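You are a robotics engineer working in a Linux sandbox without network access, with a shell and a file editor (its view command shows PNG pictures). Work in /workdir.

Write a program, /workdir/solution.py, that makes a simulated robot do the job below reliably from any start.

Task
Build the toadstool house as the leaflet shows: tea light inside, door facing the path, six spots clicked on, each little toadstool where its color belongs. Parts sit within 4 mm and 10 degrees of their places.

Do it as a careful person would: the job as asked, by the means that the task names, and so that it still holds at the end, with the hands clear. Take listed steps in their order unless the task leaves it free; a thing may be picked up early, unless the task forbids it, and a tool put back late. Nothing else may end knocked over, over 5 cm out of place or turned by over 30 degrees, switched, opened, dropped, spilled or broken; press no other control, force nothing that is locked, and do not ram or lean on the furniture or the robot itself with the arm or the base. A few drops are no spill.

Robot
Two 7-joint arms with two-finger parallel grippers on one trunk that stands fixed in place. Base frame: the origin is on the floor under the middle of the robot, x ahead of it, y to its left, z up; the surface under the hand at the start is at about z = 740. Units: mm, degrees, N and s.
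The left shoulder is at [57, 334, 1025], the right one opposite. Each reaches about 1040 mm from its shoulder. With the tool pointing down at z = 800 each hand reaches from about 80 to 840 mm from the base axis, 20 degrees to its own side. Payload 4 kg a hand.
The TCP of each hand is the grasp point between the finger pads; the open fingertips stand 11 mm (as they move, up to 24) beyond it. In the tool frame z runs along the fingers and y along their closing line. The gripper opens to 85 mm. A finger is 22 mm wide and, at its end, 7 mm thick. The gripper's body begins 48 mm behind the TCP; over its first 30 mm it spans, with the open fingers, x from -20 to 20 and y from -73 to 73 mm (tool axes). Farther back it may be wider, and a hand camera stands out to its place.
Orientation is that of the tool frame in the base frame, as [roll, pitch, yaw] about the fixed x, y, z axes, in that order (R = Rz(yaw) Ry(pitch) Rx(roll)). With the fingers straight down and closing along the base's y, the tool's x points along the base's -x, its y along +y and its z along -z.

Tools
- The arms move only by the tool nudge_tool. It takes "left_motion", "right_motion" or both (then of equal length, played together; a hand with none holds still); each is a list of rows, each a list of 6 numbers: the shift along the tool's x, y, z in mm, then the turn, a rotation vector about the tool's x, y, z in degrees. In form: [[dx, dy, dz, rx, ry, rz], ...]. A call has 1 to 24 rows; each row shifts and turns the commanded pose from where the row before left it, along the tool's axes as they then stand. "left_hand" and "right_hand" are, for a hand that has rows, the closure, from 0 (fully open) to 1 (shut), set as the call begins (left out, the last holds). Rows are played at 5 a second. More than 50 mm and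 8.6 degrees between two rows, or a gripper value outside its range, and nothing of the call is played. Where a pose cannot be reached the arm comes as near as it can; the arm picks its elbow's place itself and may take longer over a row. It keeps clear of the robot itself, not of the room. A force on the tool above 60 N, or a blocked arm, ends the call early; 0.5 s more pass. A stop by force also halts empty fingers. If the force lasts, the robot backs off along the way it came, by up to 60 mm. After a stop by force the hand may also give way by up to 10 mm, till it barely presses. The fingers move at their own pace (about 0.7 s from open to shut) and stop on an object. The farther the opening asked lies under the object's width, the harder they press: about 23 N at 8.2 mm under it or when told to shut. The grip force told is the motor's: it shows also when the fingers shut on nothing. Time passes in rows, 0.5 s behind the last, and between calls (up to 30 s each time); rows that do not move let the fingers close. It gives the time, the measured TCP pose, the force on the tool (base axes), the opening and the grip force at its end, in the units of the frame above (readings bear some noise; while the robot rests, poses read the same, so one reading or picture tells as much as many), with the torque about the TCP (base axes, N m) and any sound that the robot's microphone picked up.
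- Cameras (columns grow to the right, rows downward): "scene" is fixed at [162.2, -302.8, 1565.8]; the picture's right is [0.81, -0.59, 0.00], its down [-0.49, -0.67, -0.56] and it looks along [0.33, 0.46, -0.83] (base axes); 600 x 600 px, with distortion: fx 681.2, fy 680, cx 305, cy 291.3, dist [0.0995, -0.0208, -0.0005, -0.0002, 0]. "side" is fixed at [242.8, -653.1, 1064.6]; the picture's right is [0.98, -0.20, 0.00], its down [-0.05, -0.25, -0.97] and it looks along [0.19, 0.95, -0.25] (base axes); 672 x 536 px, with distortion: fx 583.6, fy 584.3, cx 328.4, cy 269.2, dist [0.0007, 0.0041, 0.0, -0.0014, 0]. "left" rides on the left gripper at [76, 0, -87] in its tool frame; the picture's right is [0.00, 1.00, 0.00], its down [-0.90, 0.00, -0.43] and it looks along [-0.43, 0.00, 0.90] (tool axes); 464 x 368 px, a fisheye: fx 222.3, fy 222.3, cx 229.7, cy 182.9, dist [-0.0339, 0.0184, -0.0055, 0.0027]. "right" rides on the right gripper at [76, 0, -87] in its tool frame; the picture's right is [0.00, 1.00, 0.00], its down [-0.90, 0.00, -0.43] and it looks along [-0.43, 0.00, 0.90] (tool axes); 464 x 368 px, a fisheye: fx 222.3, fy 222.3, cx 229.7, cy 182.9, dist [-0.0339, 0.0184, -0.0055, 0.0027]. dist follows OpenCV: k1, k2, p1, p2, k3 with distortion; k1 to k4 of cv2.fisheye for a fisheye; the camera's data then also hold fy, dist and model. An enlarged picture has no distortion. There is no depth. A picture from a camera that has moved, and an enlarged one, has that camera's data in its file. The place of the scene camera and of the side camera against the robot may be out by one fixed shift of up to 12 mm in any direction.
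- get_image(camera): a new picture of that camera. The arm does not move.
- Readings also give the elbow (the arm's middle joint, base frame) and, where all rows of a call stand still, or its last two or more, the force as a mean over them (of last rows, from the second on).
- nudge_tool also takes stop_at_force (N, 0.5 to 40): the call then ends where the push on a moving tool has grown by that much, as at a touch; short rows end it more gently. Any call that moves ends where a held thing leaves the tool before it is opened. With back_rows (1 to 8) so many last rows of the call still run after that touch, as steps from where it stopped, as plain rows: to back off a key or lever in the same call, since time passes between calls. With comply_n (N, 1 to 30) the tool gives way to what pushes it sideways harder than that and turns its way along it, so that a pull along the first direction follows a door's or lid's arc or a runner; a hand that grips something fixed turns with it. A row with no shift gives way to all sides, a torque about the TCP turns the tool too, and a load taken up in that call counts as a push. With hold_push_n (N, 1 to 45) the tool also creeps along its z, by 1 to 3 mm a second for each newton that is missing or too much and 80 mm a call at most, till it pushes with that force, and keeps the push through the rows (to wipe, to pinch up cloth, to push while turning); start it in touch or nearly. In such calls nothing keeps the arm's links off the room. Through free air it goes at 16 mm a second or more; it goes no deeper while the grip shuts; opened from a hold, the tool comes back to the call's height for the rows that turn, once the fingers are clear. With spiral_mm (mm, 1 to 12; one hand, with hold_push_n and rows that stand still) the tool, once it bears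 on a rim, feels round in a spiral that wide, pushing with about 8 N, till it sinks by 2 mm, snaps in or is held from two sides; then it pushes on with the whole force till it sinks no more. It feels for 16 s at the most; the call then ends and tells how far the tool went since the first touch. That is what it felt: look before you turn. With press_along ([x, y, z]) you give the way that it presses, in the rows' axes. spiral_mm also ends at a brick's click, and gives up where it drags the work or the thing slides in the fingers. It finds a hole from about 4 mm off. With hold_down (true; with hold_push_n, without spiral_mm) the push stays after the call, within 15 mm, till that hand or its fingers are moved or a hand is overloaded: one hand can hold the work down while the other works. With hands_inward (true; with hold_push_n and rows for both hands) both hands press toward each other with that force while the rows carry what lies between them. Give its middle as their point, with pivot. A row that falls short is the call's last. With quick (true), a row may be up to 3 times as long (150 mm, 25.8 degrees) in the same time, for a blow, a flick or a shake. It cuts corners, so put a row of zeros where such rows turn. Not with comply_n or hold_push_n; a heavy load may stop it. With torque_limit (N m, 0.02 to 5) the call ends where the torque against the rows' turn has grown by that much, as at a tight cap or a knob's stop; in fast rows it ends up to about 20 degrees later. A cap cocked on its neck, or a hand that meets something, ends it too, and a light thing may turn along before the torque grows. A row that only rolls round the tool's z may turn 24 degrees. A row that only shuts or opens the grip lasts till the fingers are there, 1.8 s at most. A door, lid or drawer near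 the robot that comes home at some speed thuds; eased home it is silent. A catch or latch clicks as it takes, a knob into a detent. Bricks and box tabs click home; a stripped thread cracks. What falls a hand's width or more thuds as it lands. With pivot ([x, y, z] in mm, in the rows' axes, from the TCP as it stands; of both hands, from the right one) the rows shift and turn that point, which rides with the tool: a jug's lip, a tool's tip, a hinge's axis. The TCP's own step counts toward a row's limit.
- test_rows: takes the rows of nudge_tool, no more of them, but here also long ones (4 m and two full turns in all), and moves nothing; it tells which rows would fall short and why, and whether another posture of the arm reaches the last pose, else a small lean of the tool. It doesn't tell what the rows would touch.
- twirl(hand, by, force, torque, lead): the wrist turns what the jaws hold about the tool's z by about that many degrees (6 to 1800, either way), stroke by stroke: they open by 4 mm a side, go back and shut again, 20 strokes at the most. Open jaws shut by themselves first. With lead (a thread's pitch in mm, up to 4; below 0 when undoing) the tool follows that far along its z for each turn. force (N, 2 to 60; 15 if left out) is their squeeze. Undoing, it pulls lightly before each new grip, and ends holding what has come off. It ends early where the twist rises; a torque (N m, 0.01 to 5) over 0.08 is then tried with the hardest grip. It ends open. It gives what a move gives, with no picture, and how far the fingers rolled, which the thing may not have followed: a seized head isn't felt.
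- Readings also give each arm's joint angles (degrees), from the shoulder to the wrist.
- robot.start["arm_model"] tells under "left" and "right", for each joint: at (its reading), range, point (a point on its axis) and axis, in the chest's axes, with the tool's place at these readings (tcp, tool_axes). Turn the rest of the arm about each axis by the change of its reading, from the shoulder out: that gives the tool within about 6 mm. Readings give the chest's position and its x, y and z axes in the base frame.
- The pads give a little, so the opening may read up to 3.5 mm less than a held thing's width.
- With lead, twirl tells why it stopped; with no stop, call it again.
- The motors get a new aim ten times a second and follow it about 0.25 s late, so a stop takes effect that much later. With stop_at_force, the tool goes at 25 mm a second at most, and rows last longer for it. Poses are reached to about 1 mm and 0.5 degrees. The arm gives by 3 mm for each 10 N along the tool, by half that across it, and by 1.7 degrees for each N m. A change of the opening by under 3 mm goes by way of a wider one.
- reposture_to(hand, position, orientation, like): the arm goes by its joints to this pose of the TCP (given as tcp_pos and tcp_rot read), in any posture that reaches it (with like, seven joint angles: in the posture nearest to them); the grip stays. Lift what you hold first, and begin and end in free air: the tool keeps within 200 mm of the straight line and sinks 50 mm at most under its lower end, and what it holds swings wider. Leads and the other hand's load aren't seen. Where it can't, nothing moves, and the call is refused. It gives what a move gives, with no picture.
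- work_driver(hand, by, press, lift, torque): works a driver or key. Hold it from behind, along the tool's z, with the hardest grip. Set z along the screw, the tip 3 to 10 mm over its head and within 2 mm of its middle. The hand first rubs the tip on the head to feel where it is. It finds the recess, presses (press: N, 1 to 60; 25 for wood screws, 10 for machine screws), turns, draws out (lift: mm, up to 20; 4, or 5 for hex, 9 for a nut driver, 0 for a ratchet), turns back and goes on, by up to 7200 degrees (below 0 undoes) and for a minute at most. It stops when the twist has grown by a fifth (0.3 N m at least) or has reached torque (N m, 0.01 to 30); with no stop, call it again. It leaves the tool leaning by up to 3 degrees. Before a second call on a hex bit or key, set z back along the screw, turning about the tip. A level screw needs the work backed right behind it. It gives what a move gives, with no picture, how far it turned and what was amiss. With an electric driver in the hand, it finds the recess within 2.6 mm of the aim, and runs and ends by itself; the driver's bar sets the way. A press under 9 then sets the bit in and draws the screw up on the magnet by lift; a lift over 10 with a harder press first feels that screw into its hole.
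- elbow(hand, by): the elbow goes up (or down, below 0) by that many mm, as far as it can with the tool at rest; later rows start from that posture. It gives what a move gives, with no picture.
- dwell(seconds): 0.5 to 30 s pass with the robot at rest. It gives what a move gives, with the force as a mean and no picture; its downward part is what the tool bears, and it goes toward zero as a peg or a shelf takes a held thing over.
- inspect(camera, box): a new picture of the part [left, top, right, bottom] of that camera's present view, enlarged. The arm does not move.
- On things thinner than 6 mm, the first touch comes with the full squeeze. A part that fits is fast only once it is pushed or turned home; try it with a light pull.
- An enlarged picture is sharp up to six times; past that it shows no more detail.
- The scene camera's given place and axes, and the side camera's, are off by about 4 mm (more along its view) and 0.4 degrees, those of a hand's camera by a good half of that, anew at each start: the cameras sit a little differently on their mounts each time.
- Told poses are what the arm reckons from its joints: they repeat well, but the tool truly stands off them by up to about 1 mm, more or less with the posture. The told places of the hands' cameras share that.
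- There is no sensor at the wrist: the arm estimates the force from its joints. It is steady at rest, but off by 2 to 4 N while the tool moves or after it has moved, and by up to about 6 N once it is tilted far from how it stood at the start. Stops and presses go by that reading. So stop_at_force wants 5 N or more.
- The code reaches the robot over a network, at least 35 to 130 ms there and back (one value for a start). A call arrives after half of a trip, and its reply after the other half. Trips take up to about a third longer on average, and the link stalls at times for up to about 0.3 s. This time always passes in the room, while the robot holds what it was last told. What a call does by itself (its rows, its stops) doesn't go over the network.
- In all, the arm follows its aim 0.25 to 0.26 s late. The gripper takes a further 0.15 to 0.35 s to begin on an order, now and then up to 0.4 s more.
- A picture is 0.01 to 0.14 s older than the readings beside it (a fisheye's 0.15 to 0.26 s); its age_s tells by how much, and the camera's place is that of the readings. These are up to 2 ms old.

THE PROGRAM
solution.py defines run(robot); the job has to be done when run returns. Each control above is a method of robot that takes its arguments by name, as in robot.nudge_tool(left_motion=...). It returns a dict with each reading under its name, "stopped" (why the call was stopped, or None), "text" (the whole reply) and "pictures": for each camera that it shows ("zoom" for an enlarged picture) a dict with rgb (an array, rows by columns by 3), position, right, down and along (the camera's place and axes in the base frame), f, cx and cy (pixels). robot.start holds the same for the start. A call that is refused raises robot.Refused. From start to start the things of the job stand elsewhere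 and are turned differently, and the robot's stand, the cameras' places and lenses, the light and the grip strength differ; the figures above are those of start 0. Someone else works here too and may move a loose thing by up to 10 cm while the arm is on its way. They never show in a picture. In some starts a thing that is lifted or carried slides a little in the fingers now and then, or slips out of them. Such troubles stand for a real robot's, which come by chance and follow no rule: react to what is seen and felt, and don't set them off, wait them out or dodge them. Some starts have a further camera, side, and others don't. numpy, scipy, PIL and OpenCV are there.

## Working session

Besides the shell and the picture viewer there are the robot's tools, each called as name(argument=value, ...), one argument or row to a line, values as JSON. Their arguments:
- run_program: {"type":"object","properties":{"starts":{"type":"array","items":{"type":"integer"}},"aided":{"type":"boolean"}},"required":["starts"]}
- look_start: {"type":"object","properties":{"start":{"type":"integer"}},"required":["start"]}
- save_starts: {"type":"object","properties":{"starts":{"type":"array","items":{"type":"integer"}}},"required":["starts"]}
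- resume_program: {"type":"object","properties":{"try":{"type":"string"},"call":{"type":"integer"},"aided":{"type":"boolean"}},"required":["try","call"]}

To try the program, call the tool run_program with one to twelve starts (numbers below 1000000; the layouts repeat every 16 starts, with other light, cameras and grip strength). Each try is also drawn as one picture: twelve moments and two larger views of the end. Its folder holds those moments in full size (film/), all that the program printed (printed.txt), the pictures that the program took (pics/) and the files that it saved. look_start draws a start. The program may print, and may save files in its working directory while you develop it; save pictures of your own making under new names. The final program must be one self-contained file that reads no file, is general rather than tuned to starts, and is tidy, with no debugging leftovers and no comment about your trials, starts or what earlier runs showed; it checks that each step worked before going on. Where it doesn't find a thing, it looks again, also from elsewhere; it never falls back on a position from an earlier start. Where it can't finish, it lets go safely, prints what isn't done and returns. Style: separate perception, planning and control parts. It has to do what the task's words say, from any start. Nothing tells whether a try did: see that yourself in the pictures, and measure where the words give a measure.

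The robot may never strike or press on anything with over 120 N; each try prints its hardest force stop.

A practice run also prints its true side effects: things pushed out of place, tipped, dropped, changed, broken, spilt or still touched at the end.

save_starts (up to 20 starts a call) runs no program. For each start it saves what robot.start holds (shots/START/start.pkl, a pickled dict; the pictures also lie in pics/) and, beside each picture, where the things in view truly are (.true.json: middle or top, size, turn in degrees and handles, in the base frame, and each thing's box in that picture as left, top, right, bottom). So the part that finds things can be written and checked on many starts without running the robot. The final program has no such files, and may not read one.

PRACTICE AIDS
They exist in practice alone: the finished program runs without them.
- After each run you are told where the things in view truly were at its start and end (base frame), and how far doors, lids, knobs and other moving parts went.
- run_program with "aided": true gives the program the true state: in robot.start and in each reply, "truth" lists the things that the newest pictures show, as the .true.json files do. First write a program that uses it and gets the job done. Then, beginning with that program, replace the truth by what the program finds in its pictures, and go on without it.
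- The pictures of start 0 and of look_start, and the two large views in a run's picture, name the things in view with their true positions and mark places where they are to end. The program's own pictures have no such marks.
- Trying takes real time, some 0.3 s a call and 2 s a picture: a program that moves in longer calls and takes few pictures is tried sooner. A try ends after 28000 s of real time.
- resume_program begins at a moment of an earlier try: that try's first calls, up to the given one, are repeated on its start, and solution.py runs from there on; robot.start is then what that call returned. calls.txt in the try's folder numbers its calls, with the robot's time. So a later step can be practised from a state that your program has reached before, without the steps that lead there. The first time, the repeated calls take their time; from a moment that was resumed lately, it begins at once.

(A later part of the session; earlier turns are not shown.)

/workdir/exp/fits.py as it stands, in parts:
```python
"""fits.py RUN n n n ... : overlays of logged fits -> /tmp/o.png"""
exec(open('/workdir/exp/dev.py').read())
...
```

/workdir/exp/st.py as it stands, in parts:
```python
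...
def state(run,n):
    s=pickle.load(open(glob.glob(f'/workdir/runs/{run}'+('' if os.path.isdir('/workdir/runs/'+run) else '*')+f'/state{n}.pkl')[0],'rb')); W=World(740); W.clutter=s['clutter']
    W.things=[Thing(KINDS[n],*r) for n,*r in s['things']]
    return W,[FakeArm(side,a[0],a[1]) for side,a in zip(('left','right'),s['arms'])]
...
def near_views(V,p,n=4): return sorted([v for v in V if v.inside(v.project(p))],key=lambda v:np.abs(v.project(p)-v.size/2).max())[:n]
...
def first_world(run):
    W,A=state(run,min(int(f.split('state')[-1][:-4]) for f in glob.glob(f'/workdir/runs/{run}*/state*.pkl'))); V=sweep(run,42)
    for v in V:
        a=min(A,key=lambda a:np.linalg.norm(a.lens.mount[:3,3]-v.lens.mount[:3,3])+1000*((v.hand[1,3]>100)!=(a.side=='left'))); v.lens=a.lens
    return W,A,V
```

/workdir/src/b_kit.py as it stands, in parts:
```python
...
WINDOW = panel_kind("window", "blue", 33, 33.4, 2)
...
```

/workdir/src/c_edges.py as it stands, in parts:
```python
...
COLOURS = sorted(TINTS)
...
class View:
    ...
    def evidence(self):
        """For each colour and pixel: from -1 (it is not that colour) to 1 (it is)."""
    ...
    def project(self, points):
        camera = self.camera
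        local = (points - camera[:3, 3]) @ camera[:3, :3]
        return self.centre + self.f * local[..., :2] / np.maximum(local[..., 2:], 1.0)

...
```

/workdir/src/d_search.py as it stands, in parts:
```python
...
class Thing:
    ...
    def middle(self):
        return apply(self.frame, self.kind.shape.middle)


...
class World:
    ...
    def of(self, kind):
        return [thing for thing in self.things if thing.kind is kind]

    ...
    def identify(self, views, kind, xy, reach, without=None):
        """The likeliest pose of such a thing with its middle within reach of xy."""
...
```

```bash
cd /workdir; cat src/f_control.py src/g_scout.py
```

```text
# =============================================================================
# Control: moving the arms, gripping, pressing and taking pictures
# =============================================================================

STROKE = 85.7                   # the opening that a closure of 0 stands for
PAD_GIVE = 2                    # how far a held part sinks into the two pads
TOUCH = 8.0                     # the force that counts as a touch
USUAL_POSTURE = (0, 30, 0, 85, 0, 75, 0)        # joint angles with the elbow up, all far from their ends


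class Setback(Exception):
    """Something went otherwise than planned, so the robot has to take stock."""


class OutOfReach(Setback):
    """An arm could not get to a pose."""

    def __init__(self, arm, goal):
        super().__init__(f"the {arm.side} arm fell short")
        self.arm, self.goal = arm, goal


class Lost(Setback):
    """A part has gone astray near a known place."""

    def __init__(self, kind, place, how):
        super().__init__(f"the {kind.name} {how}")
        self.kind, self.place = kind, place


@dataclass
class Load:
    """A part in the fingers."""
    thing: Thing
    grasp: Grasp
    in_hand: np.ndarray         # its pose in the hand as last seen
    expected: np.ndarray        # and as taken, or as seen after it last slid
    slid: bool = False


def rows_through(poses):
    steps = [inverse(a) @ b for a, b in zip(poses, poses[1:])]
    return [[*map(float, step[:3, 3]), *map(float, turn_vector(step))] for step in steps]


class Arm:
    def __init__(self, robot, side, readings):
        self.robot, self.side, self.readings = robot, side, readings
        self.shoulder = np.array([57.0, 334.0 if side == "left" else -334.0, 1025.0])
        self.home = pose(DOWN, (330, 1.6 * self.shoulder[1], 1050))
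        self.fisheye = robot.get_image(camera=side)["pictures"][side]
        axes = Rotation.from_matrix(np.transpose([self.fisheye[axis] for axis in ("right", "down", "along")]))
        self.lens = Lens(inverse(self.hand) @ pose(axes.as_matrix(), self.fisheye["position"]))
        self.aim = self.hand    # the commanded pose, which each move reaches with a small chance error
        self.fixes = 1          # how many readings have gone into the aim
        self.parked = False
        self.load = None
        self.sounds = ""
        self.refused = []       # poses that the arm could not take, or in which it got no hold

    @property
    def hand(self):
        rotation = Rotation.from_euler("xyz", self.readings[self.side + "_tcp_rot"], degrees=True)
        return pose(rotation.as_matrix(), self.readings[self.side + "_tcp_pos"])

    @property
    def width(self):
        return self.readings[self.side + "_width"]

    @property
    def twisted(self):
        """Whether the shoulder, or the wrist of an empty hand, has flipped, so that joints soon reach their ends."""
        swing, raising, twist, _, forearm_roll = self.readings[self.side + "_joint angles"][:5]
        return raising < 0 or max(abs(swing), abs(twist)) > 125 or abs(forearm_roll) > 100 and not self.load

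    def outline(self, opening=None):
        """Points that cover the hand and its load, in the hand's frame."""
        widths = sorted(map(round, (self.width, opening or self.width)))
        points = hand_points(*widths)[0]
        if self.load:
            skin = self.load.thing.kind.shape.skin
            points = np.vstack([points, apply(self.load.in_hand, skin[::len(skin) // 3000 + 1])])
        return points

    def command(self, tool, **arguments):
        try:
            return getattr(self.robot, tool)(**arguments)
        except self.robot.Refused as refusal:
            raise Setback(f"{tool} was refused: {refusal}") from refusal

    def play(self, poses, opening=None, **options):
        """Takes the hand through poses; returns why it stopped before their end, if it did."""
        if opening is not None:
            options[self.side + "_hand"] = float(np.clip(1 - opening / STROKE, 0, 1))
        for first in range(0, len(poses), 24):
            way = [self.aim, *poses[first:first + 24]]
            reply = self.command("nudge_tool", **{self.side + "_motion": rows_through(way)}, **options)
            self.readings.update(reply)
            self.sounds += str(reply.get("heard", ""))
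            self.aim = way[-1]
            if reply["stopped"]:
                self.aim, self.fixes = self.hand, 1
                break
        self.check_load()
        return reply["stopped"]

    def check_load(self):
        if self.load and (self.width < max(1.2, self.load.grasp.width - 12)
                          or "left the tool" in str(self.readings["stopped"])):
            kind, self.load = self.load.thing.kind, None
            raise Lost(kind, self.hand[:2, 3], "slipped out of the fingers")

    def reposture(self):
        """Goes home by the joints and into the usual posture, if the robot finds a way."""
        angles = Rotation.from_matrix(self.home[:3, :3]).as_euler("xyz", degrees=True)
        with contextlib.suppress(self.robot.Refused):
            self.readings.update(self.robot.reposture_to(hand=self.side, position=self.home[:3, 3].tolist(),
                                                         orientation=angles.tolist(), like=list(USUAL_POSTURE)))
        self.aim, self.fixes = self.hand, 1
        self.check_load()

    def follow(self, poses, opening=None, pace=40.0):
        """Moves through free air."""
        for way in (poses, poses[-1:]):
            stopped = self.play(paced([self.aim, *way, way[-1]], pace, 8)[1:], opening)
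            if stopped:
                raise Setback(f"the {self.side} arm {stopped}")
            error = inverse(self.aim) @ self.hand
            if max(gap_between(self.aim, self.hand)) < 3:
                self.fixes = min(self.fixes + 1, 4)
                self.aim = self.aim @ small_motion(np.r_[error[:3, 3], turn_vector(error)] / self.fixes)
                return
            self.aim, self.fixes = self.hand, 1
        raise OutOfReach(self, poses[-1])

    def feel_to(self, goal, force=TOUCH, pace=5.0):
        """Moves slowly; returns whether a touch stopped it."""
        return bool(self.play([*paced([self.aim, goal], pace, 4)[1:], goal], stop_at_force=force))

    def set_fingers(self, opening):
        self.play([self.aim] * 4, opening)

    def withdraw(self, retreat=None):
        """Takes the open fingers off a part, along their faces and then up."""
        clear = shifted(self.aim, upward_retreat(self.aim) if retreat is None else retreat)
        self.follow([clear, shifted(clear, Z * (HOVER - RETREAT))], pace=12)

    def reaches(self, poses):
        """Whether the arm can go through these poses, one after the other."""
        way = [self.aim]
        for goal in poses:
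            way += straight_path(self.shoulder, way[-1], goal, 250, 45)[1:]
        reply = self.command("test_rows", **{self.side + "_motion": rows_through(way)[:24]})
        return "fall short" not in reply["text"]

    def look(self, point, radius):
        """An enlarged picture of what lies within the radius of a point."""
        hand, camera = self.hand, self.fisheye
        local = apply(inverse(hand @ self.lens.mount), point)
        angle = np.radians(angle_between(local, Z))
        spread = angle * np.polyval([*camera["dist"][::-1], 1], angle ** 2)
        centre = camera["f"] * spread * unit(local[:2]) + (camera["cx"], camera["cy"])
        half = max(34, camera["f"] * np.arctan(radius / np.linalg.norm(local)))
        size = np.array(camera["rgb"].shape[1::-1])
        centre = np.clip(centre, 20, size - 20)
        box = np.round([*np.maximum(centre - half, 0), *np.minimum(centre + half, size)]).astype(int)
        picture = self.command("inspect", camera=self.side, box=box.tolist())["pictures"]["zoom"]
        return View(picture, self.lens, hand, [(hand_shape(max(0, round(self.width) - PAD_GIVE)), hand)])


class Mover:
    """Takes one hand at a time over the table, clear of all that is known to stand there."""

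    def __init__(self, robot, world):
        readings = dict(robot.start)
        self.arms = [Arm(robot, side, readings) for side in ("left", "right")]
        self.world = world

    def travel(self, arm, goal, opening=None):
        self.make_way(arm)
        arm.parked = False
        self.go(arm, goal, opening)

    def go(self, arm, goal, opening=None):
        """Moves over the obstacles; an arm that is twisted or falls short starts anew from its usual posture."""
        if not arm.twisted:
            with contextlib.suppress(OutOfReach):
                return self.follow_path(arm, goal, opening)
        self.untwist(arm)
        self.follow_path(arm, goal, opening)

    def follow_path(self, arm, goal, opening=None):
        way = Obstacles(self.world).path(arm.shoulder, arm.aim, goal, arm.outline(opening), arm.load is not None)
        arm.follow(way, opening, 20 if arm.load else 40)

    def untwist(self, arm):
        """Takes an arm up, or else home, and from there into its usual posture; returns whether it is in that."""
        def above_all():
            return arm.hand[2, 3] > arm.home[2, 3] - 80

        for goal in (shifted(arm.aim, Z * max(arm.home[2, 3] - arm.aim[2, 3], 0)), arm.home):
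            if not above_all():
                with contextlib.suppress(OutOfReach):
                    self.follow_path(arm, goal)
        if above_all():
            arm.reposture()
        return not arm.twisted

    def forget_refusals(self):
        for arm in self.arms:
            arm.refused.clear()

    def make_way(self, arm):
        for other in self.arms:
            if other is not arm:
                self.park(other)

    def park(self, arm):
        if not arm.parked:
            self.go(arm, arm.home)
            arm.parked = True

    def cleared(self, arm, goal):
        """The pose, raised as far as the hand and its load need to be free."""
        return shifted(goal, Z * max(0, Obstacles(self.world).lift_needed(goal, arm.outline(), 12, 8)))


# =============================================================================
# Looking around: where the cameras go, and what is made of their pictures
# =============================================================================

TABLE = 740.0
SWEEP = {"right": (-270, -120, 30), "left": (480, 330, 180)}
SWEEP_XS = (370, 560, 750)
ROUND_TRIP = ((-140, 5, 0), (-70, 5, 20), (0, 5, 0), (0, 32, 0), (70, 5, -20), (140, 5, 0), (140, 30, 0))


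def levelled(frame, like):
    return flat_pose(*frame[:2, 3], like[2, 3], yaw_of(frame))


class Scout:
    """Keeps the world's record true, with the cameras on the hands."""

    def __init__(self, mover, world):
        self.mover, self.world = mover, world
        self.surveyed = False

    def views_from(self, arm, hands, point, radius):
        """Pictures of a point from those of the poses that are in reach."""
        views = []
        for hand in hands:
            if hand is not None:
                with contextlib.suppress(OutOfReach):
                    self.mover.travel(arm, self.mover.cleared(arm, hand), FULL_OPENING)
                    views.append(arm.look(point, radius))
        return views

    def sweep(self):
        """Pictures of the whole table."""
        views = []
        for arm in self.mover.arms[::-1]:
            for row, y in enumerate(SWEEP[arm.side]):
                for x in SWEEP_XS[::-1 if row % 2 else 1]:
                    point = np.array([x, y, TABLE + 5])
                    views += self.views_from(arm, [viewpoint(arm, point, 315, (0,), off_axis=12)], point, 135)
        return views

    def calibrate(self, arm):
        """Looks at the nearer plate from all sides to learn how the camera sits on the hand."""
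        plate = min(self.world.things, key=lambda thing: np.linalg.norm(thing.middle[:2] - arm.shoulder[:2]))
        outward = np.degrees(np.arctan2(*(plate.middle - arm.shoulder)[1::-1]))
        hands = [viewpoint(arm, plate.middle, 245, (outward + heading,), (lean, lean + 12), sideways, 22)
                 for heading, lean, sideways in ROUND_TRIP]
        views = self.views_from(arm, hands, plate.middle, 125)
        frame, disagreement = calibrate(arm.lens, views, plate.kind.shape, plate.frame)
        plate.frame = levelled(frame, flat_pose(0, 0, TABLE))
        return disagreement

    def take_stock(self):
        """Looks over the whole table and records where everything is."""
        views = self.sweep()
        if self.surveyed:
            self.resurvey(views)
        else:
            self.survey(views)
            self.surveyed = True

    def survey(self, views):
        self.world.things.clear()
        for arm in self.mover.arms:
            arm.lens.learn_table([view for view in views if view.lens is arm.lens])
        for kind in (BASE, RACK):
            self.world.search(views, kind, FOUND)
        if not self.world.of(BASE):
            raise Setback("the garden base is not in sight")
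        self.world.of(BASE)[0].built = True
        self.world.map_clutter(views)
        for arm in self.mover.arms:
            self.calibrate(arm)
        self.find_parts(views)

    def resurvey(self, views):
        """The base and the loose things may have been moved."""
        world, base = self.world, self.world.of(BASE)[0]
        seen = world.identify(views, BASE, base.middle[:2], 8, base)
        if seen.quality < FOUND:
            bare = World(world.table)
            bare.search(views, BASE, FOUND)
            if not bare.things:
                raise Setback("the garden base is not in sight")
            seen = bare.things[0]
        world.move(base, levelled(seen.frame, base.frame))
        doubtful = []
        for thing in [thing for thing in world.things if not thing.built]:
            seen = world.refined(views_of(views, thing.middle), thing, (1, 2), world.bodies(thing.middle, 80, thing))
            world.things.remove(thing)
            if seen.quality > (CERTAIN if thing.kind in PARTS else FOUND):
                world.things.append(seen)
            elif seen.quality > 0.3:
                doubtful.append(thing)
        world.search(views, RACK, FOUND)
        self.find_parts(views, doubtful)

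    def find_parts(self, views, doubtful=()):
        """Searches the pictures for the parts, then looks from close by wherever a missing one may be."""
        world = self.world
        world.map_clutter(views)
        seeds = {kind: world.search(views, kind, CERTAIN) for kind in PARTS}
        world.map_clutter(views)
        for kind in PARTS:
            near = 20 + 0.6 * kind.shape.radius
            places = [(thing.middle[:2], near) for thing in doubtful if thing.kind is kind]
            places += [(xy, near) for xy in seeds[kind][:8]]
            if kind in world.lost_at:
                places.insert(2, (world.lost_at[kind], 65))
            empty = []
            for xy, reach in places:
                if world.missing(kind) and all(np.linalg.norm(xy - other) + reach > 1.6 * near for other in empty):
                    empty += [] if self.examine(kind, xy, reach) else [xy]
        world.map_clutter(views)

    def views_round(self, xy, radius):
        """Pictures of a place from four sides."""
        point = np.array([*xy, TABLE + 20 + 0.7 * Obstacles(self.world).height_at(xy)])
        arm = min(self.mover.arms, key=lambda arm: np.linalg.norm(arm.shoulder[:2] - xy))
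        outward = np.degrees(np.arctan2(*(point - arm.shoulder)[1::-1]))
        hands = [viewpoint(arm, point, 150 + radius, outward + heading * np.array([1, 0.8]), off_axis=33)
                 for heading in (-130, -45, 45, 130)]
        return self.views_from(arm, hands, point, radius)

    def examine(self, kind, xy, reach):
        """Looks at a place from all sides and records such a part if one is there, however it lies."""
        world, views = self.world, self.views_round(xy, reach + kind.shape.radius + 8)
        thing = world.recognise(views, kind, xy, reach) if views else None
        if thing is None or thing.quality < FOUND or not world.is_new(thing):
            return None
        thing.examined = True
        world.things.append(thing)
        world.carve(views)
        return thing

    def reexamine(self, thing):
        """Corrects a loose part's pose by looking from all sides; returns whether it is there."""
        self.world.things.remove(thing)
        seen = self.examine(thing.kind, thing.middle[:2], 20)
        if seen:
            vars(thing).update(vars(seen))
            self.world.things[self.world.things.index(seen)] = thing
        return seen is not None

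    def locate(self, arm, thing):
        """Corrects a loose part's pose from where the hand is, or else from all sides; returns whether it is there."""
        views, others = [arm.look(thing.middle, thing.kind.shape.radius + 22)], self.world.bodies(thing.middle, 80, thing)
        seen = self.world.refined(views, thing, (0.7, 1) if thing.examined else (2, 4), others)
        sure = thing.examined and seen.quality > CERTAIN
        if not sure:
            seen = ranked(views, [seen, self.world.identify(views, thing.kind, thing.middle[:2], 10, thing)], others)[0]
        if sure or seen.quality > (0.9 if seen.rest else thing.kind.sure):
            thing.frame, thing.rest, thing.quality = seen.frame, seen.rest, seen.quality
            return True
        return thing.examined or self.reexamine(thing)

    def strays(self, things):
        """Those of the built parts that are no longer seen in their places."""
        world = self.world
        views = self.views_round(world.of(BASE)[0].middle[:2], 150)
        return [thing for thing in things
                if world.refined(views, thing, (1, 2), world.bodies(thing.middle, 80, thing)).quality < 0.45]

    def vantage(self, arm, anchor, seat, goal, entry):
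        """A pose near the goal from which the camera sees the seat's surroundings past the load."""
        near = apply(anchor.frame, anchor.kind.shape.patches[0])
        near = near[np.argsort(np.linalg.norm(near - seat, axis=1))[:60]]
        options = []
        for back in (0, 25, 50, 80, 110):
            hand = self.mover.cleared(arm, shifted(goal, Z * (entry + 22) - back * unit(goal[:3, 0] * (1, 1, 0))))
            screens = [(hand_shape(round(arm.width)), hand), (arm.load.thing.kind.shape, hand @ arm.load.in_hand)]
            share = 1 - hidden(apply(hand, arm.lens.mount[:3, 3]), near, screens).mean()
            options.append((100 * min(share, 0.7) - 0.1 * back - 0.1 * reach_cost(arm.shoulder, hand), hand))
        return max(options, key=lambda option: option[0])[1]

    def sight_anchor(self, arm, anchor, seat, doubt):
        """The pose of what a part goes onto, as this arm sees it around the seat."""
        view = arm.look(seat, 55)
        if arm.load:
            view.screens.append((arm.load.thing.kind.shape, view.hand @ arm.load.in_hand))
        others = self.world.bodies(seat, 80, anchor)
        fit = fit_edges([view], anchor.kind.shape, anchor.frame, (doubt, doubt, 0.5, 0.15, 0.15, 0.8 * doubt),
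                        pose(at=seat), others)
        if fit.support < 0.43 or fit.samples < 80:
            return None
        self.world.move(anchor, levelled(fit.frame, anchor.frame))
        return fit.frame

    def sight_load(self, arm):
        """Corrects the pose of the held part in the hand; returns whether it could be made out."""
        load, hand = arm.load, arm.hand
        kind, frame = load.thing.kind, hand @ load.expected
        fit = fit_held(arm.look(apply(frame, kind.shape.middle), kind.shape.radius + 9), kind, frame, load.grasp.centre)
        if fit.support < FOUND:
            return False
        load.in_hand = inverse(hand) @ fit.frame
        shift, turning = gap_between(*[frame @ pose(at=load.grasp.centre) for frame in (load.expected, load.in_hand)])
        if shift > 1.8 or turning > 3.5:
            load.expected, load.slid = load.in_hand, True
        return True

    def sight_seated(self, arm, kind, seat):
        """The pose of a part that has been let go, if it sits at its seat."""
        views = [arm.look(apply(seat, kind.shape.middle), kind.shape.radius + 15)]
        fit = fit_edges(views, kind.shape, seat, (1.2, 1.2, 1.2, 2, 2, 2.2), others=self.world.bodies(seat[:3, 3], 80))
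        return fit.frame if fit.support > 0.55 and sits_at(kind, fit.frame, seat) else None
```

```bash
cd /workdir; cat src/h_job.py src/z_dev.py build.py
```

```text
# =============================================================================
# The job
# =============================================================================

# Where a part is tried when it misses its seat: first toward and from the camera, which judges distance worst.
PROBES = ((0, 0, 0), (0, 0, 0), (1.7, 0, 0), (-1.7, 0, 0), (0, 1.3, 0), (0, -1.3, 0))


class Stuck(Setback):
    """There is nothing to try, as things are known to stand."""


def close_by(a, b):
    shift, turning = gap_between(a, b)
    return shift < 12 and turning < 20


class Builder:
    def __init__(self, robot):
        self.world = World(TABLE)
        self.mover = Mover(robot, self.world)
        self.scout = Scout(self.mover, self.world)
        self.steps = leaflet_steps()
        self.in_doubt = True        # whether things may be elsewhere than the world's record has them
        self.pressed = set()        # the steps whose parts have been pressed home
        self.done = {}              # for each step that is done, its part

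    def seat_of(self, step):
        return self.world.of(step.onto)[0].frame @ step.seat

    def plan_direct(self, step, thing):
        return plan_direct(self.mover.arms, Obstacles(self.world, thing), thing.kind, thing.frame, self.seat_of(step))

    def plan_aside(self, step, thing):
        return plan_aside(self.mover.arms, Obstacles(self.world, thing), thing, self.seat_of(step))

    def plan_rescue(self, thing):
        return plan_rescue(self.mover.arms, Obstacles(self.world, thing), thing)

    def feasible(self, thing, planner):
        """The best transfer of which the robot confirms that it is in reach, if any."""
        for _ in range(8):
            transfer = planner(thing)
            if transfer is None:
                return None
            arm, taking, leaving = transfer.arm, transfer.taking, transfer.leaving
            self.mover.make_way(arm)
            if arm.reaches([transfer.hover, taking, transfer.hover, shifted(leaving, Z * HOVER), leaving]):
                return transfer
            if not (arm.twisted and self.mover.untwist(arm)):
                arm.refused.append(leaving if arm.reaches([transfer.hover, taking]) else taking)

    def approach(self, thing, planner):
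        """Brings a hand over a part, looks at it there and returns the transfer for it, if any."""
        transfer = self.feasible(thing, planner)
        for _ in range(3):
            if transfer is None:
                break
            self.mover.travel(transfer.arm, transfer.hover, transfer.opening)
            if not self.scout.locate(transfer.arm, thing):
                raise Setback(f"the {thing.kind.name} is not where it was")
            earlier, transfer = transfer, self.feasible(thing, planner)
            if transfer and transfer.arm is earlier.arm and close_by(transfer.taking, earlier.taking):
                break
        return transfer

    def take(self, thing, transfer):
        arm, grasp, hand = transfer.arm, transfer.grasp, transfer.taking
        if not close_by(arm.aim, transfer.hover):
            self.mover.travel(arm, transfer.hover, transfer.opening)
        arm.follow([transfer.hover, shifted(hand, transfer.retreat)], transfer.opening, 15)
        if not arm.feel_to(hand) or gap_between(arm.hand, hand)[0] < 2.5:
            arm.set_fingers(0)
        if not max(1.2, grasp.width - 4) < arm.width < grasp.width + 3:
            self.let_go(arm, max(transfer.opening, arm.width + 4), transfer.retreat)
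            arm.refused.append(hand)
            raise Setback(f"the fingers did not get hold of the {thing.kind.name}")
        miss = apply(inverse(arm.hand) @ transfer.start, grasp.centre) - apply(inverse(grasp.hand), grasp.centre)
        self.world.things.remove(thing)
        in_hand = shifted(inverse(grasp.hand), miss * (1, 0, 1))
        arm.load = Load(thing, grasp, in_hand, in_hand)
        if arm.feel_to(shifted(arm.aim, transfer.lift), 15):
            arm.feel_to(hand)
            self.let_go(arm, transfer.opening, transfer.retreat)
            arm.refused.append(hand)
            raise Setback(f"the {thing.kind.name} does not come free")

    @staticmethod
    def let_go(arm, opening, retreat=None):
        arm.load = None
        arm.set_fingers(opening)
        arm.withdraw(retreat)

    def set_down(self, arm, goal=None):
        """Leaves the load on the table: in that pose if given and the grip allows, else as best it can."""
        load, kind = arm.load, arm.load.thing.kind
        for _ in range(3):
            if goal is None or load.slid:
                goal, load.slid = plan_put_away(arm, Obstacles(self.world)), False
            self.mover.travel(arm, self.mover.cleared(arm, shifted(goal @ inverse(load.in_hand), Z * 15)))
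            self.scout.sight_load(arm)
            if not load.slid:
                break
        hand = goal @ inverse(load.in_hand)
        arm.follow([shifted(hand, Z * (arm.aim[2, 3] - hand[2, 3]))])
        arm.feel_to(shifted(hand, -Z * 4), 6, 3)
        self.let_go(arm, arm.width + 7)
        self.world.things.append(Thing(kind, grounded(kind, goal, TABLE), rest_of(kind, goal), load.thing.quality))

    def press_home(self, arm, step, goal):
        """Lowers the load into its seat; returns whether it went all the way."""
        ready = shifted(goal, Z * (step.kind.entry + 5))
        arm.follow([ready])
        arm.sounds = ""
        for force in (TOUCH, 14):
            arm.feel_to(shifted(goal, -Z * (2.5 + 0.3 * force)), force, 3)
            if "snap" in arm.sounds if step.clicks else arm.hand[2, 3] - goal[2, 3] < 2.3:
                self.pressed.add(step)
                return True
        arm.feel_to(ready, 15)
        return False

    def insert(self, step, transfer):
        """Carries the load to its seat, lines it up by sight, lowers it in and checks that it sits.

        Returns False if the part wants a new grip; it may then still be in the hand.
        """
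        arm, load, kind, anchor = transfer.arm, transfer.arm.load, step.kind, self.world.of(step.onto)[0]
        seat, release = inverse(anchor.frame) @ transfer.goal, transfer.release
        mouth = transfer.goal[:3, 3] + Z * kind.entry
        self.mover.travel(arm, self.scout.vantage(arm, anchor, mouth, transfer.goal @ inverse(load.in_hand), kind.entry))
        seen = self.scout.sight_anchor(arm, anchor, mouth, 1.5)
        if seen is None:
            raise Setback(f"the {anchor.kind.name} is not where it was")
        offsets = list(PROBES)
        for _ in range(len(PROBES) + 4):
            if not offsets or not self.scout.sight_load(arm):
                return False
            if load.slid:
                leaving = plan_leaving(arm, Obstacles(self.world), equivalents(kind, anchor.frame @ seat))
                if leaving is None:
                    return False
                seat, release, load.slid = inverse(anchor.frame) @ leaving[0], leaving[1], False
            ready = shifted(seen @ seat @ inverse(load.in_hand), Z * (kind.entry + 5))
            if max(gap_between(arm.aim, ready)) > 3:
                self.mover.travel(arm, ready)
                continue
            again = self.scout.sight_anchor(arm, anchor, mouth, 0.5)
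            seen = seen if again is None else again
            aside = turn(Z * yaw_of(ready)) @ offsets.pop(0)
            if self.press_home(arm, step, shifted(seen @ seat @ inverse(load.in_hand), aside)):
                self.let_go(arm, release)
                return self.confirm(arm, step, anchor.frame @ seat)
        return False

    def confirm(self, arm, step, seat):
        """Checks that a part sits after it has been let go; if not, finds out where it is."""
        if "pop" in arm.sounds:
            self.pressed.discard(step)
        elif (seen := self.scout.sight_seated(arm, step.kind, seat)) is not None:
            self.record(step, seen)
            return True
        if self.scout.examine(step.kind, seat[:2, 3], 15) is None:
            raise Lost(step.kind, seat[:2, 3], "is not in its place")
        return self.adopt(step)

    def adopt(self, step):
        """Counts a step as done if its part is seen to sit in its seat; a spot must have been pressed on."""
        for thing in self.world.loose(step.kind):
            if sits_at(step.kind, thing.frame, self.seat_of(step)) and (step in self.pressed or not step.clicks):
                self.world.things.remove(thing)
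                self.record(step, thing.frame)
                return True
        return False

    def record(self, step, seen):
        """Notes a step as done; its part has the play to sit a little turned."""
        seat = self.seat_of(step)
        self.done[step] = Thing(step.kind, seat @ flat_pose(0, 0, 0, spin_between(step.kind, seat, seen)), built=True)
        self.world.things.append(self.done[step])

    def move_aside(self, thing, planner):
        transfer = self.approach(thing, planner)
        if transfer:
            self.take(thing, transfer)
            self.set_down(transfer.arm, transfer.goal)
        return transfer is not None

    def make_room(self, thing):
        """Moves away a loose part that stands too near for the fingers."""
        def apart(other):
            return np.linalg.norm(other.middle[:2] - thing.middle[:2]) - other.kind.shape.radius

        def planner(other):
            obstacles = Obstacles(self.world, other)
            return plan_set_down(self.mover.arms, obstacles, other, other.rest, other.middle, lambda goal: True, 60)

        neighbours = [other for other in self.world.things if other.kind in PARTS and not other.built and other is not thing]
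        return any(self.move_aside(other, planner) for other in sorted(neighbours, key=apart) if apart(other) < 70)

    def build(self, step):
        """Does one step: in one go if it can, else after setting a part down more handily."""
        for _ in range(7):
            if self.adopt(step):
                return
            things = sorted(self.world.loose(step.kind), key=lambda thing: -thing.quality)
            if not things:
                raise Stuck(f"no {step.kind.name} is in sight")
            plans = [self.plan_direct(step, thing) for thing in things]
            thing = things[np.argmin([plan.cost - 100 * min(thing.quality, 0.75) if plan else np.inf
                                      for thing, plan in zip(things, plans)])]
            transfer = self.approach(thing, functools.partial(self.plan_direct, step))
            if transfer:
                self.take(thing, transfer)
                if self.insert(step, transfer):
                    return
                self.empty_hands()
            elif self.move_aside(thing, functools.partial(self.plan_aside, step)):
                continue
            elif not thing.examined:
                if not self.scout.reexamine(thing):
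                    raise Setback(f"the {step.kind.name} is not where it was")
            elif not (self.move_aside(thing, self.plan_rescue) or self.make_room(thing)):
                break
        raise Stuck(f"no way was found to put in the {step.kind.name}")

    def empty_hands(self):
        for arm in self.mover.arms:
            if arm.load:
                self.set_down(arm)

    def attempt(self, step):
        """Tries a step, taking stock after each setback; returns whether it got done."""
        patience = 6
        self.mover.forget_refusals()
        while patience > 0:
            try:
                self.empty_hands()
                if self.in_doubt:
                    self.scout.take_stock()
                    self.in_doubt = False
                self.build(step)
                return True
            except Setback as setback:
                print(f"Setback: {setback}.")
                patience, self.in_doubt = patience - 1, True
                if isinstance(setback, Lost):
                    self.world.lost_at[setback.kind] = setback.place
                if isinstance(setback, OutOfReach):
                    setback.arm.refused.append(setback.goal)
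                if isinstance(setback, Stuck):
                    patience -= 2
                    self.mover.forget_refusals()
        return False

    def clear_away(self):
        """Leaves the hands empty and away from the work."""
        for _ in range(3):
            try:
                self.empty_hands()
                for arm in self.mover.arms:
                    self.mover.park(arm)
                return
            except Setback as setback:
                print(f"Setback: {setback}.")

    def review(self):
        """Looks over the house once more and takes back the steps whose parts have come off."""
        showing = {thing: step for step, thing in self.done.items() if step.kind not in (TEA_LIGHT, WALL, WINDOW, DOOR, ROOF)}
        try:
            self.empty_hands()
            strays = self.scout.strays(showing) if showing else []
        except Setback as setback:
            print(f"Setback: {setback}.")
            return
        for thing in strays:
            print(f"Setback: the {thing.kind.name} is no longer in its place.")
            self.world.things.remove(self.done.pop(showing[thing]))
            self.world.lost_at[thing.kind], self.in_doubt = thing.middle[:2], True

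    def undone(self):
        return [step for step in self.steps if step not in self.done]

    def work(self):
        """Takes the steps in their order; once the roof is on, one that fails is put off till the end."""
        for last_round in (False, True):
            for step in self.undone():
                if not self.attempt(step) and not any(roof.built for roof in self.world.of(ROOF)):
                    break
            if not last_round:
                self.review()
        self.clear_away()
        names = [step.kind.name for step in self.undone()]
        print("Not done: " + ", ".join(names) if names else "The house is built.")


def run(robot):
    Builder(robot).work()


# ---- dev hooks ----
import pickle, time, os, traceback
np.set_printoptions(precision=2, suppress=True, linewidth=200)
_T0 = time.time(); _N = dict(calls=0, fit=0); _LOGF = open("log.txt", "w"); _FITS = []
def LOG(*a):
    print("%4.0f c%d" % (time.time() - _T0, _N["calls"]), *a, file=_LOGF, flush=True)
_NAMES = {id(k.shape): k.name for k in (BASE, RACK, *PARTS)}
def _body(b):
    return (_NAMES.get(id(b[0])) or next(w for w in range(90) if len(b[0].solids) == 8 and abs(b[0].solids[0].rings[1, 0, 1] - w / 2) < .01), b[1])
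def _pack(v):
    return dict(png=cv2.imencode(".png", v.rgb)[1], f=v.f, centre=v.centre, hand=v.hand, mount=v.lens.mount, table=v.lens.table, screens=[_body(b) for b in v.screens])
_CHAIN = {}
class _Robot:
    def __init__(s, r): s.r, s.start, s.Refused = r, r.start, r.Refused
    def __getattr__(s, name):
        def call(**k):
            _N["calls"] += 1
            r = getattr(s.r, name)(**k)
            side = "left" if "left_motion" in k else "right"
            if name == "nudge_tool":
                opt = {a: round(b, 2) if isinstance(b, float) else b for a, b in k.items() if "motion" not in a}
                extra = [a + ": " + str(r[a]).replace("the force on the tool changed by as much as was asked; the commanded pose now lies on the row's line, as far along as the tool got", "TOUCH") for a in r if a not in ("text", "pictures", "clock", "truth") and not a.startswith(("left_", "right_", "chest")) and r[a] and not isinstance(r[a], list) and not a.startswith("stopped in")]
                H = pose(Rotation.from_euler("xyz", r[side + "_tcp_rot"], degrees=True).as_matrix(), r[side + "_tcp_pos"])
                C = _CHAIN.get(side)
                for row in k[side + "_motion"] if C is not None else (): C = C @ small_motion(np.array(row))
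                C = _CHAIN[side] = H if C is None or r["stopped"] else C
                extra.append("chain %s %s" % (np.round(H[:3, 3] - C[:3, 3], 1), np.round(turn_vector(H @ inverse(C)), 1)))
                LOG("  ", side[0], len(k[side + "_motion"]), opt, np.array(r[side + "_tcp_pos"]), "J", np.round(r[side + "_joint angles"]).astype(int), "w", r[side + "_width"], "F", np.array(r[side + "_force"]), *extra)
            if name == "reposture_to": LOG("   REPOSTURE", k["hand"], r["stopped"], np.array(r[k["hand"] + "_tcp_pos"]), np.round(r[k["hand"] + "_joint angles"])); _CHAIN.pop(k["hand"], None)
            if name == "test_rows" and "short" in r["text"]: LOG("   test", r["text"][:300])
            return r
        return call
def _wrap(cls, name, before=None, after=None):
    f = getattr(cls, name)
    def g(*a, **k):
        if before: before(*a, **k)
        r = f(*a, **k)
        if after: after(r, *a, **k)
        return r
    setattr(cls, name, g)
_fit_edges = fit_edges; _CTX = [None]
def _record(views, shape, frame, spread, axes, others, fit, **more):
    ax = pose(at=frame[:3, 3]) if axes is None else axes
    d = inverse(ax) @ fit.frame @ inverse(frame) @ ax
    _N["fit"] += 1
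    LOG("   fit%d" % _N["fit"], _CTX[0], _NAMES.get(id(shape)), "sup %.2f n %d" % (fit.support, fit.samples), d[:3, 3], turn_vector(d))
    with open("fits.pkl", "ab") as f:
        pickle.dump(dict(n=_N["fit"], ctx=_CTX[0], views=[_pack(v) for v in views], kind=_NAMES.get(id(shape)), frame=frame, spread=spread, axes=axes, others=[_body(b) for b in others], fit=fit.frame, support=fit.support, **more), f)
def fit_edges(views, shape, frame, spread, axes=None, others=()):
    fit = _fit_edges(views, shape, frame, spread, axes, others)
    if _CTX[0] and _CTX[0] != "load": _record(views, shape, frame, spread, axes, others, fit)
    return fit
_fit_held = fit_held
def fit_held(view, kind, frame, pivot):
    fit = _fit_held(view, kind, frame, pivot)
    _record([view], kind.shape, frame, None, pose(view.hand[:3, :3], apply(frame, pivot)), (), fit, pivot=pivot)
    return fit
for _n in [n for n in dir(Scout) if n.startswith("sight_")]:
    _wrap(Scout, _n, lambda *a, _n=_n, **k: _CTX.__setitem__(0, _n[6:]), lambda *a, **k: _CTX.__setitem__(0, None))
_LAST = {}
_wrap(Arm, "look", None, lambda v, *a, **k: _LAST.__setitem__("view", v))
def _located(r, scout, arm, thing, *a, **k):
    _N["fit"] += 1; old = _LAST["frame"]
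    LOG("   fit%d" % _N["fit"], "locate", thing.kind.name, r, "q %.2f rest %d" % (thing.quality, thing.rest), thing.middle, thing.frame[:3, 3] - old[:3, 3], "%.1f" % gap_between(old, thing.frame)[1])
    with open("fits.pkl", "ab") as f:
        pickle.dump(dict(n=_N["fit"], ctx="locate", views=[_pack(_LAST["view"])], kind=thing.kind.name, frame=old, others=[_body(b) for b in scout.world.bodies(thing.middle, 80, thing)], fit=thing.frame, support=thing.quality), f)
_wrap(Scout, "locate", lambda s, arm, thing, *a, **k: (_LAST.__setitem__("frame", thing.frame), _CTX.__setitem__(0, None)), _located)
_wrap(Arm, "follow", None, lambda r, arm, poses, *a, **k: max(gap_between(arm.hand, poses[-1])) > 1.2 and LOG("      err", arm.hand[:3, 3] - poses[-1][:3, 3], "%.2f" % gap_between(arm.hand, poses[-1])[1]))
_wrap(Builder, "press_home", None, lambda r, b, arm, step, goal: LOG("   PRESS", r, arm.hand[:3, 3] - goal[:3, 3], arm.sounds))
_wrap(Arm, "feel_to", None, lambda r, arm, goal, *a, **k: r and LOG("      left", arm.hand[:3, 3] - goal[:3, 3], "%.2f" % gap_between(arm.hand, goal)[1]))
_wrap(Scout, "calibrate", None, lambda r, s, arm: LOG("calibrated", arm.side, r))
def _dump_views(views, *a, **k):
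    pickle.dump([_pack(v) for v in views], open("sweep%d.pkl" % _N["calls"], "wb"))
_wrap(Scout, "sweep", None, _dump_views)
_wrap(Scout, "find_parts", None, lambda r, s, *a: LOG("parts", [(t.kind.name[:6], round(float(t.quality), 2), t.rest, *map(int, t.middle[:2])) for t in s.world.things if not t.built]))
def _desc(p):
    a, b = p.taking, p.leaving
    return "%s cost %.0f (w%.0f g%.0f tilt %.0f/%.0f open %.0f/%.0f) to %s" % (p.arm.side, p.cost, p.grasp.width, p.grasp.cost, angle_between(a[:3, 2], -Z), angle_between(b[:3, 2], -Z), p.opening - p.grasp.width, p.release - p.grasp.width, "RESCUE" if p.goal is None else p.goal[:3, 3])
_wrap(Builder, "take", lambda b, thing, p: LOG("take", thing.kind.name, _desc(p)))
_wrap(Builder, "set_down", lambda b, arm, goal=None: LOG("SETDOWN", goal is not None))
_recognise = World.recognise
def _rec(w, views, kind, xy, reach, without=None):
    t0 = time.process_time(); t = _recognise(w, views, kind, xy, reach, without); _N["fit"] += 1
    LOG("   fit%d" % _N["fit"], "examine", kind.name, xy, reach, "q %.2f rest %d" % (t.quality, t.rest), t.middle, "lean %.0f" % lean_of(t.frame), "%.0fs" % (time.process_time() - t0))
    with open("fits.pkl", "ab") as f:
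        pickle.dump(dict(n=_N["fit"], ctx="examine", views=[_pack(v) for v in views], kind=kind.name, xy=xy, reach=reach, frame=t.frame, others=[_body(b) for b in w.bodies(xy, 200)], fit=t.frame, support=t.quality,
                         things=[(o.kind.name, o.frame, o.rest, o.quality, o.built) for o in w.things], clutter=w.clutter.astype(np.float16)), f)
    return t
World.recognise = _rec
_follow = Arm.follow; _DROP = dict(rng=None, step=-1, at=None)
def _follow_dropping(arm, poses, opening=None, pace=40.0):
    if DROPS and arm.load and _DROP["at"] is not None and len(poses) > 8:
        way = paced([arm.aim, *poses], pace, 8)[1:]; xy = np.array([p[:2, 3] for p in way])
        moving = np.flatnonzero(np.linalg.norm(xy - xy[0], axis=1) > 15)
        if len(moving) > 2:
            k = moving[int(_DROP["at"] * (len(moving) - 1))]; _DROP["at"] = None; kind = arm.load.thing.kind; w = arm.width
            arm.play(way[:max(1, k - 2)]); arm.load = None; arm.play((way[max(1, k - 2):] + [way[-1]] * 3)[:4], w + 25)
            LOG("DROP", kind.name, way[k][:3, 3]); raise Lost(kind, way[k][:2, 3], "was dropped on purpose")
    return _follow(arm, poses, opening, pace)
Arm.follow = _follow_dropping
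def _maybe_drop(b, step):
    _DROP["rng"] = _DROP["rng"] or np.random.default_rng(int(abs(b.mover.arms[0].lens.mount[2, 3]) * 1e6))
    _DROP["at"] = _DROP["rng"].random() ** 0.7 if _DROP["rng"].random() < DROPS * (0.6 if step.kind is SPOT else 1) else None
_wrap(Builder, "attempt", _maybe_drop)
def _reviewed(views, scout, xy, radius):
    if radius == 150:
        w = scout.world; cv2.imwrite("house.png", np.hstack([cv2.resize(v.rgb[..., ::-1], (464, 464)) for v in views]))
        LOG("REVIEW", [(t.kind.name[:5], round(float(w.refined(views, t, (1, 2), w.bodies(t.middle, 80, t)).quality), 2)) for t in w.things if t.built])
_wrap(Scout, "views_round", None, _reviewed)
_KINDS = {k.name: k for k in (BASE, RACK, *PARTS)}
def _snapshot(b, step):
    LOG("STEP", b.steps.index(step), step.kind.name)
    pickle.dump(dict(clutter=b.world.clutter, edge=b.world.edge, things=[(t.kind.name, t.frame, t.rest, t.quality, t.built) for t in b.world.things], todo=len(b.undone()), done={b.steps.index(s): b.world.things.index(t) for s, t in b.done.items()},
                     arms=[(a.lens.mount, a.lens.table, a.parked, a.refused) for a in b.mover.arms]), open("state%d.pkl" % _N["calls"], "wb"))
_wrap(Builder, "build", _snapshot)
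_wrap(Builder, "adopt", None, lambda r, b, step: r and LOG("ADOPTED", step.kind.name))
_setback_init = Setback.__init__
def _setback(s, *a): LOG("SETBACK", *a); _setback_init(s, *a)
Setback.__init__ = _setback
def run(robot):
    b = Builder(_Robot(robot))
    if RESUME and robot.start["clock"] > 1:
        s = pickle.load(open(RESUME, "rb")); b.world.clutter, b.world.edge = s["clutter"], s.get("edge", 270)
        b.scout.surveyed, b.in_doubt = True, False
        b.world.things = [Thing(_KINDS[n], *r) for n, *r in s["things"]]
        b.done = {b.steps[k]: b.world.things[j] for k, j in s["done"].items()}
        for a, (m, t, p, r) in zip(b.mover.arms, s["arms"]): a.lens.mount, a.lens.table, a.parked, a.refused = m, t, p, r
    try: b.work()
    except Exception:
        LOG(traceback.format_exc()); print(traceback.format_exc()[-600:])
    print("time %.0f calls %d" % (time.time() - _T0, _N["calls"]))
"""build.py [final | STATE.pkl]"""
import glob,sys,os
arg=sys.argv[1] if len(sys.argv)>1 else None
parts=[open(f).read().strip('\n') for f in sorted(glob.glob('/workdir/src/[a-y]_*.py'))]
text='\n\n\n'.join(parts)+'\n'
if arg!='final': text+='\nRESUME = %r\nDROPS = %s\n'%(arg,os.environ.get('DROPS',0))+open('/workdir/src/z_dev.py').read()
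open('/workdir/solution.py','w').write(text); compile(text,'solution.py','exec'); print(len(text.splitlines()),'lines')
```

```bash
cd /workdir; cat exp/ed.py exp/st.py exp/tier1.py; ls runs | tr '\n' ' '; ls runs/018_start214
```

```text
def sub(f,a,b):
    f='/workdir/src/'+F[f] if f in F else f; s=open(f).read(); assert s.count(a)==1,(f,a,s.count(a)); open(f,'w').write(s.replace(a,b))
def between(f,a,b,new):
    f='/workdir/src/'+F[f] if f in F else f; s=open(f).read(); assert s.count(a)==1,(f,a,s.count(a)); i=s.index(a); j=s.index(b,i) if b else len(s); open(f,'w').write(s[:i]+new+s[j:])
import os
F={n[0]:n for n in os.listdir('/workdir/src') if n.endswith('.py')}
import os
exec(open('/workdir/exp/fits.py').read().split("if __name__")[0])
class FakeArm:
    def __init__(s,side,m,t):
        s.side=side; s.shoulder=np.array([57.,334. if side=='left' else -334.,1025.]); s.hand=s.aim=pose(DOWN,(330,1.6*s.shoulder[1],1050)); s.lens=Lens(m,t); s.parked=True; s.refused=[]; s.load=None; s.width=85
def state(run,n):
    s=pickle.load(open(glob.glob(f'/workdir/runs/{run}'+('' if os.path.isdir('/workdir/runs/'+run) else '*')+f'/state{n}.pkl')[0],'rb')); W=World(740); W.clutter=s['clutter']
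    W.things=[Thing(KINDS[n],*r) for n,*r in s['things']]
    return W,[FakeArm(side,a[0],a[1]) for side,a in zip(('left','right'),s['arms'])]
def sweep(run,n): return [unpack(v) for v in pickle.load(open(glob.glob(f'/workdir/runs/{run}*/sweep{n}.pkl')[0],'rb'))]
def hmap(W,path='/tmp/h.png'):
    o=Obstacles(W); im=cv2.applyColorMap(np.clip((o.layers[1]-739)*3,0,255).astype(np.uint8)[::-1,::-1].copy(),cv2.COLORMAP_TURBO); cv2.imwrite(path,im); return im[...,::-1]
def near_views(V,p,n=4): return sorted([v for v in V if v.inside(v.project(p))],key=lambda v:np.abs(v.project(p)-v.size/2).max())[:n]
def d(p): return p and (p.arm.side,round(p.cost),p.grasp.width,round(p.grasp.cost),float(p.opening),int(angle_between(p.taking[:3,2],-Z)),int(angle_between(p.leaving[:3,2],-Z)),p.retreat.round())
def why(A,o,t,n=8):
    R=[]; ev=o.near_eaves(t.middle)
    for g in grasps_of(t.kind):
        H=equivalents(t.kind,t.frame)@g.hand; c=np.min([pose_costs(a,H,.15) for a in A],0); ok=(angle_between(H[:,:3,2],-Z)<68)&(np.abs(H[:,2,1])<.6)
        P,room=hand_points(g.width,g.width+5)
        for k in np.flatnonzero(ok):
            pl=apply(H[k],P); cells=o.cells(pl); tops=o.layers[1][cells]
            if ev: tops=np.where(pl[:,2]<o.roof[2,3]+3.5,o.layers_under_roof[1][cells],tops)
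            need=tops+room-pl[:,2]; j=need.argmax()
            R.append((round(float(need[j]),1),g.width,round(g.cost),round(float(c[k])) if np.isfinite(c[k]) else None,int(angle_between(H[k,:3,2],-Z)),round(float(H[k,2,1]),2),P[j].round(),round(float(tops[j]))))
    for w in sorted({r[1] for r in R}):
        for r in sorted([r for r in R if r[1]==w],key=lambda r:r[0])[:n]: print(r)
def world_of_examine(D):
    W=World(740); W.clutter=D['clutter'].astype(float); W.things=[Thing(KINDS[n],*r) for n,*r in D['things']]; return W
def first_world(run):
    W,A=state(run,min(int(f.split('state')[-1][:-4]) for f in glob.glob(f'/workdir/runs/{run}*/state*.pkl'))); V=sweep(run,42)
    for v in V:
        a=min(A,key=lambda a:np.linalg.norm(a.lens.mount[:3,3]-v.lens.mount[:3,3])+1000*((v.hand[1,3]>100)!=(a.side=='left'))); v.lens=a.lens
    return W,A,V
"""tier1.py RUN.. : first-tier search on saved first sweeps against what the run found"""
exec(open('/workdir/exp/st.py').read())
for run in sys.argv[1:]:
    run=run.split('/')[-1]; W,A,V=first_world(run); old=[t for t in W.things if t.kind in PARTS]; W.things=[t for t in W.things if t.kind not in PARTS]
    t0=time.time(); W.map_clutter(V); S={k:W.search(V,k,CERTAIN) for k in PARTS}; new=[t for t in W.things if t.kind in PARTS]
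    m=lambda a,b: a.kind is b.kind and np.linalg.norm(a.middle-b.middle)<5 and turn_apart(a.kind,a.frame,b.frame)<15
    rank=lambda t: next((k for k,s in enumerate(S[t.kind]) if np.linalg.norm(s-t.middle[:2])<20),None)
    print(run,'%.0fs'%(time.time()-t0),len(new),'missed',[(t.kind.name,*map(int,t.middle[:2]),t.rest,'rank',rank(t)) for t in old if not any(m(t,o) for o in new)],'extra',[(t.kind.name,*map(int,t.middle[:2]),t.rest,round(float(t.quality),2)) for t in new if not any(m(t,o) for o in old)],flush=True)
002_start6 003_start0 004_start0 005_start0 006_start0 006_start1 006_start10 006_start11 006_start15 006_start5 006_start6 006_start9 007_start0 007_start10 007_start12 007_start16 007_start2 007_start5 008_start0 009_start0 010_start0 011_start1 011_start2 011_start3 012_start10 012_start11 012_start4 012_start5 012_start6 012_start7 012_start8 012_start9 013_start1 013_start11 013_start13 013_start14 013_start2 013_start3 013_start8 013_start9 014_start16 014_start21 014_start22 014_start23 014_start26 014_start31 016_start12 016_start22 016_start23 016_start39 017_start20 017_start22 017_start23 017_start28 017_start30 017_start39 018_start208 018_start209 018_start211 018_start212 018_start213 018_start214 018_start215 018_start217 018_start218 018_start220 018_start221 018_start223 calls.txt
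film
film.png
fits.pkl
house.png
log.txt
pics
printed.txt
solution.py
state153.pkl
state232.pkl
state253.pkl
state272.pkl
state291.pkl
state326.pkl
state345.pkl
state364.pkl
state383.pkl
state403.pkl
state422.pkl
state442.pkl
state462.pkl
state481.pkl
state500.pkl
state519.pkl
state538.pkl
state558.pkl
state580.pkl
sweep206.pkl
sweep42.pkl
```

```bash
cd /workdir; cat > exp/seed214.py <<'E'
exec(open('/workdir/exp/st.py').read())
W,A,V=first_world('018_start214')
for t in W.things: print(t.kind.name,t.middle.round(),t.rest,round(float(t.quality),2))
W2,_=state('018_start214',232)
print([(t.middle.round(),t.rest,round(float(t.quality),2)) for t in W2.of(WINDOW)])
pickle.dump(0,open('/tmp/x.pkl','wb'))
w=[t for t in W2.of(WINDOW) if not t.built]
for t in w:
    vs=near_views(V,t.middle); ims=[]
    for v in vs:
        p=v.project(t.middle).astype(int); 
        def crop(a): 
            a=np.pad(a,((50,50),(50,50),(0,0))); return cv2.resize(a[p[1]:p[1]+100,p[0]:p[0]+100],(300,300),interpolation=cv2.INTER_NEAREST)
        ev=np.dstack([(v.evidence[COLOURS.index(c)].astype(np.float32)*127+127).astype(np.uint8) for c in ('beige','pane','blue')])
        ims.append(np.vstack([crop(v.rgb),crop(ev)]))
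    cv2.imwrite('/tmp/o.png',np.hstack(ims)[...,::-1])
    W.things=[o for o in W.things if o.kind is not WINDOW]
    for reach in (10,4):
        s=W.identify(V,WINDOW,t.middle[:2],reach); print(s.middle,s.rest,s.quality)
E
OMP_NUM_THREADS=1 python3 exp/seed214.py
```

```text
garden base [659. 194. 751.] 0 0.84
rack [675. -40. 750.] 0 0.77
roof [743. 427. 768.] 0 0.88
wall [506. 438. 771.] 0 0.84
tea light [593. 517. 758.] 0 0.73
fence [685.   4. 772.] 0 0.8
fence [685. -85. 772.] 0 0.77
purple toadstool [472.  72. 758.] 0 0.82
yellow toadstool [838. 170. 760.] 0 0.89
orange toadstool [ 628. -148.  763.] 0 0.79
window [ 536. -128.  757.] 0 0.81
chimney [481.   1. 761.] 0 0.86
spot [538. -84. 746.] 0 0.95
spot [818. 105. 746.] 0 0.89
spot [489. 249. 746.] 0 0.87
spot [443. -61. 746.] 0 0.87
spot [ 494. -163.  746.] 0 0.86
spot [ 422. -129.  746.] 0 0.79
door [615.  29. 776.] 0 0.81
[(array([ 535., -128.,  757.]), 0, 0.85), (array([ 437., -105.,  746.]), 2, 0.74)]
[ 535.76 -127.88  756.64] 0 0.8078943247129378
[ 535.72 -127.84  756.63] 0 0.8105146260050894
[ 436.97 -104.39  746.31] 2 0.627659212702426
[ 436.97 -104.37  746.29] 2 0.6258444060456311
```

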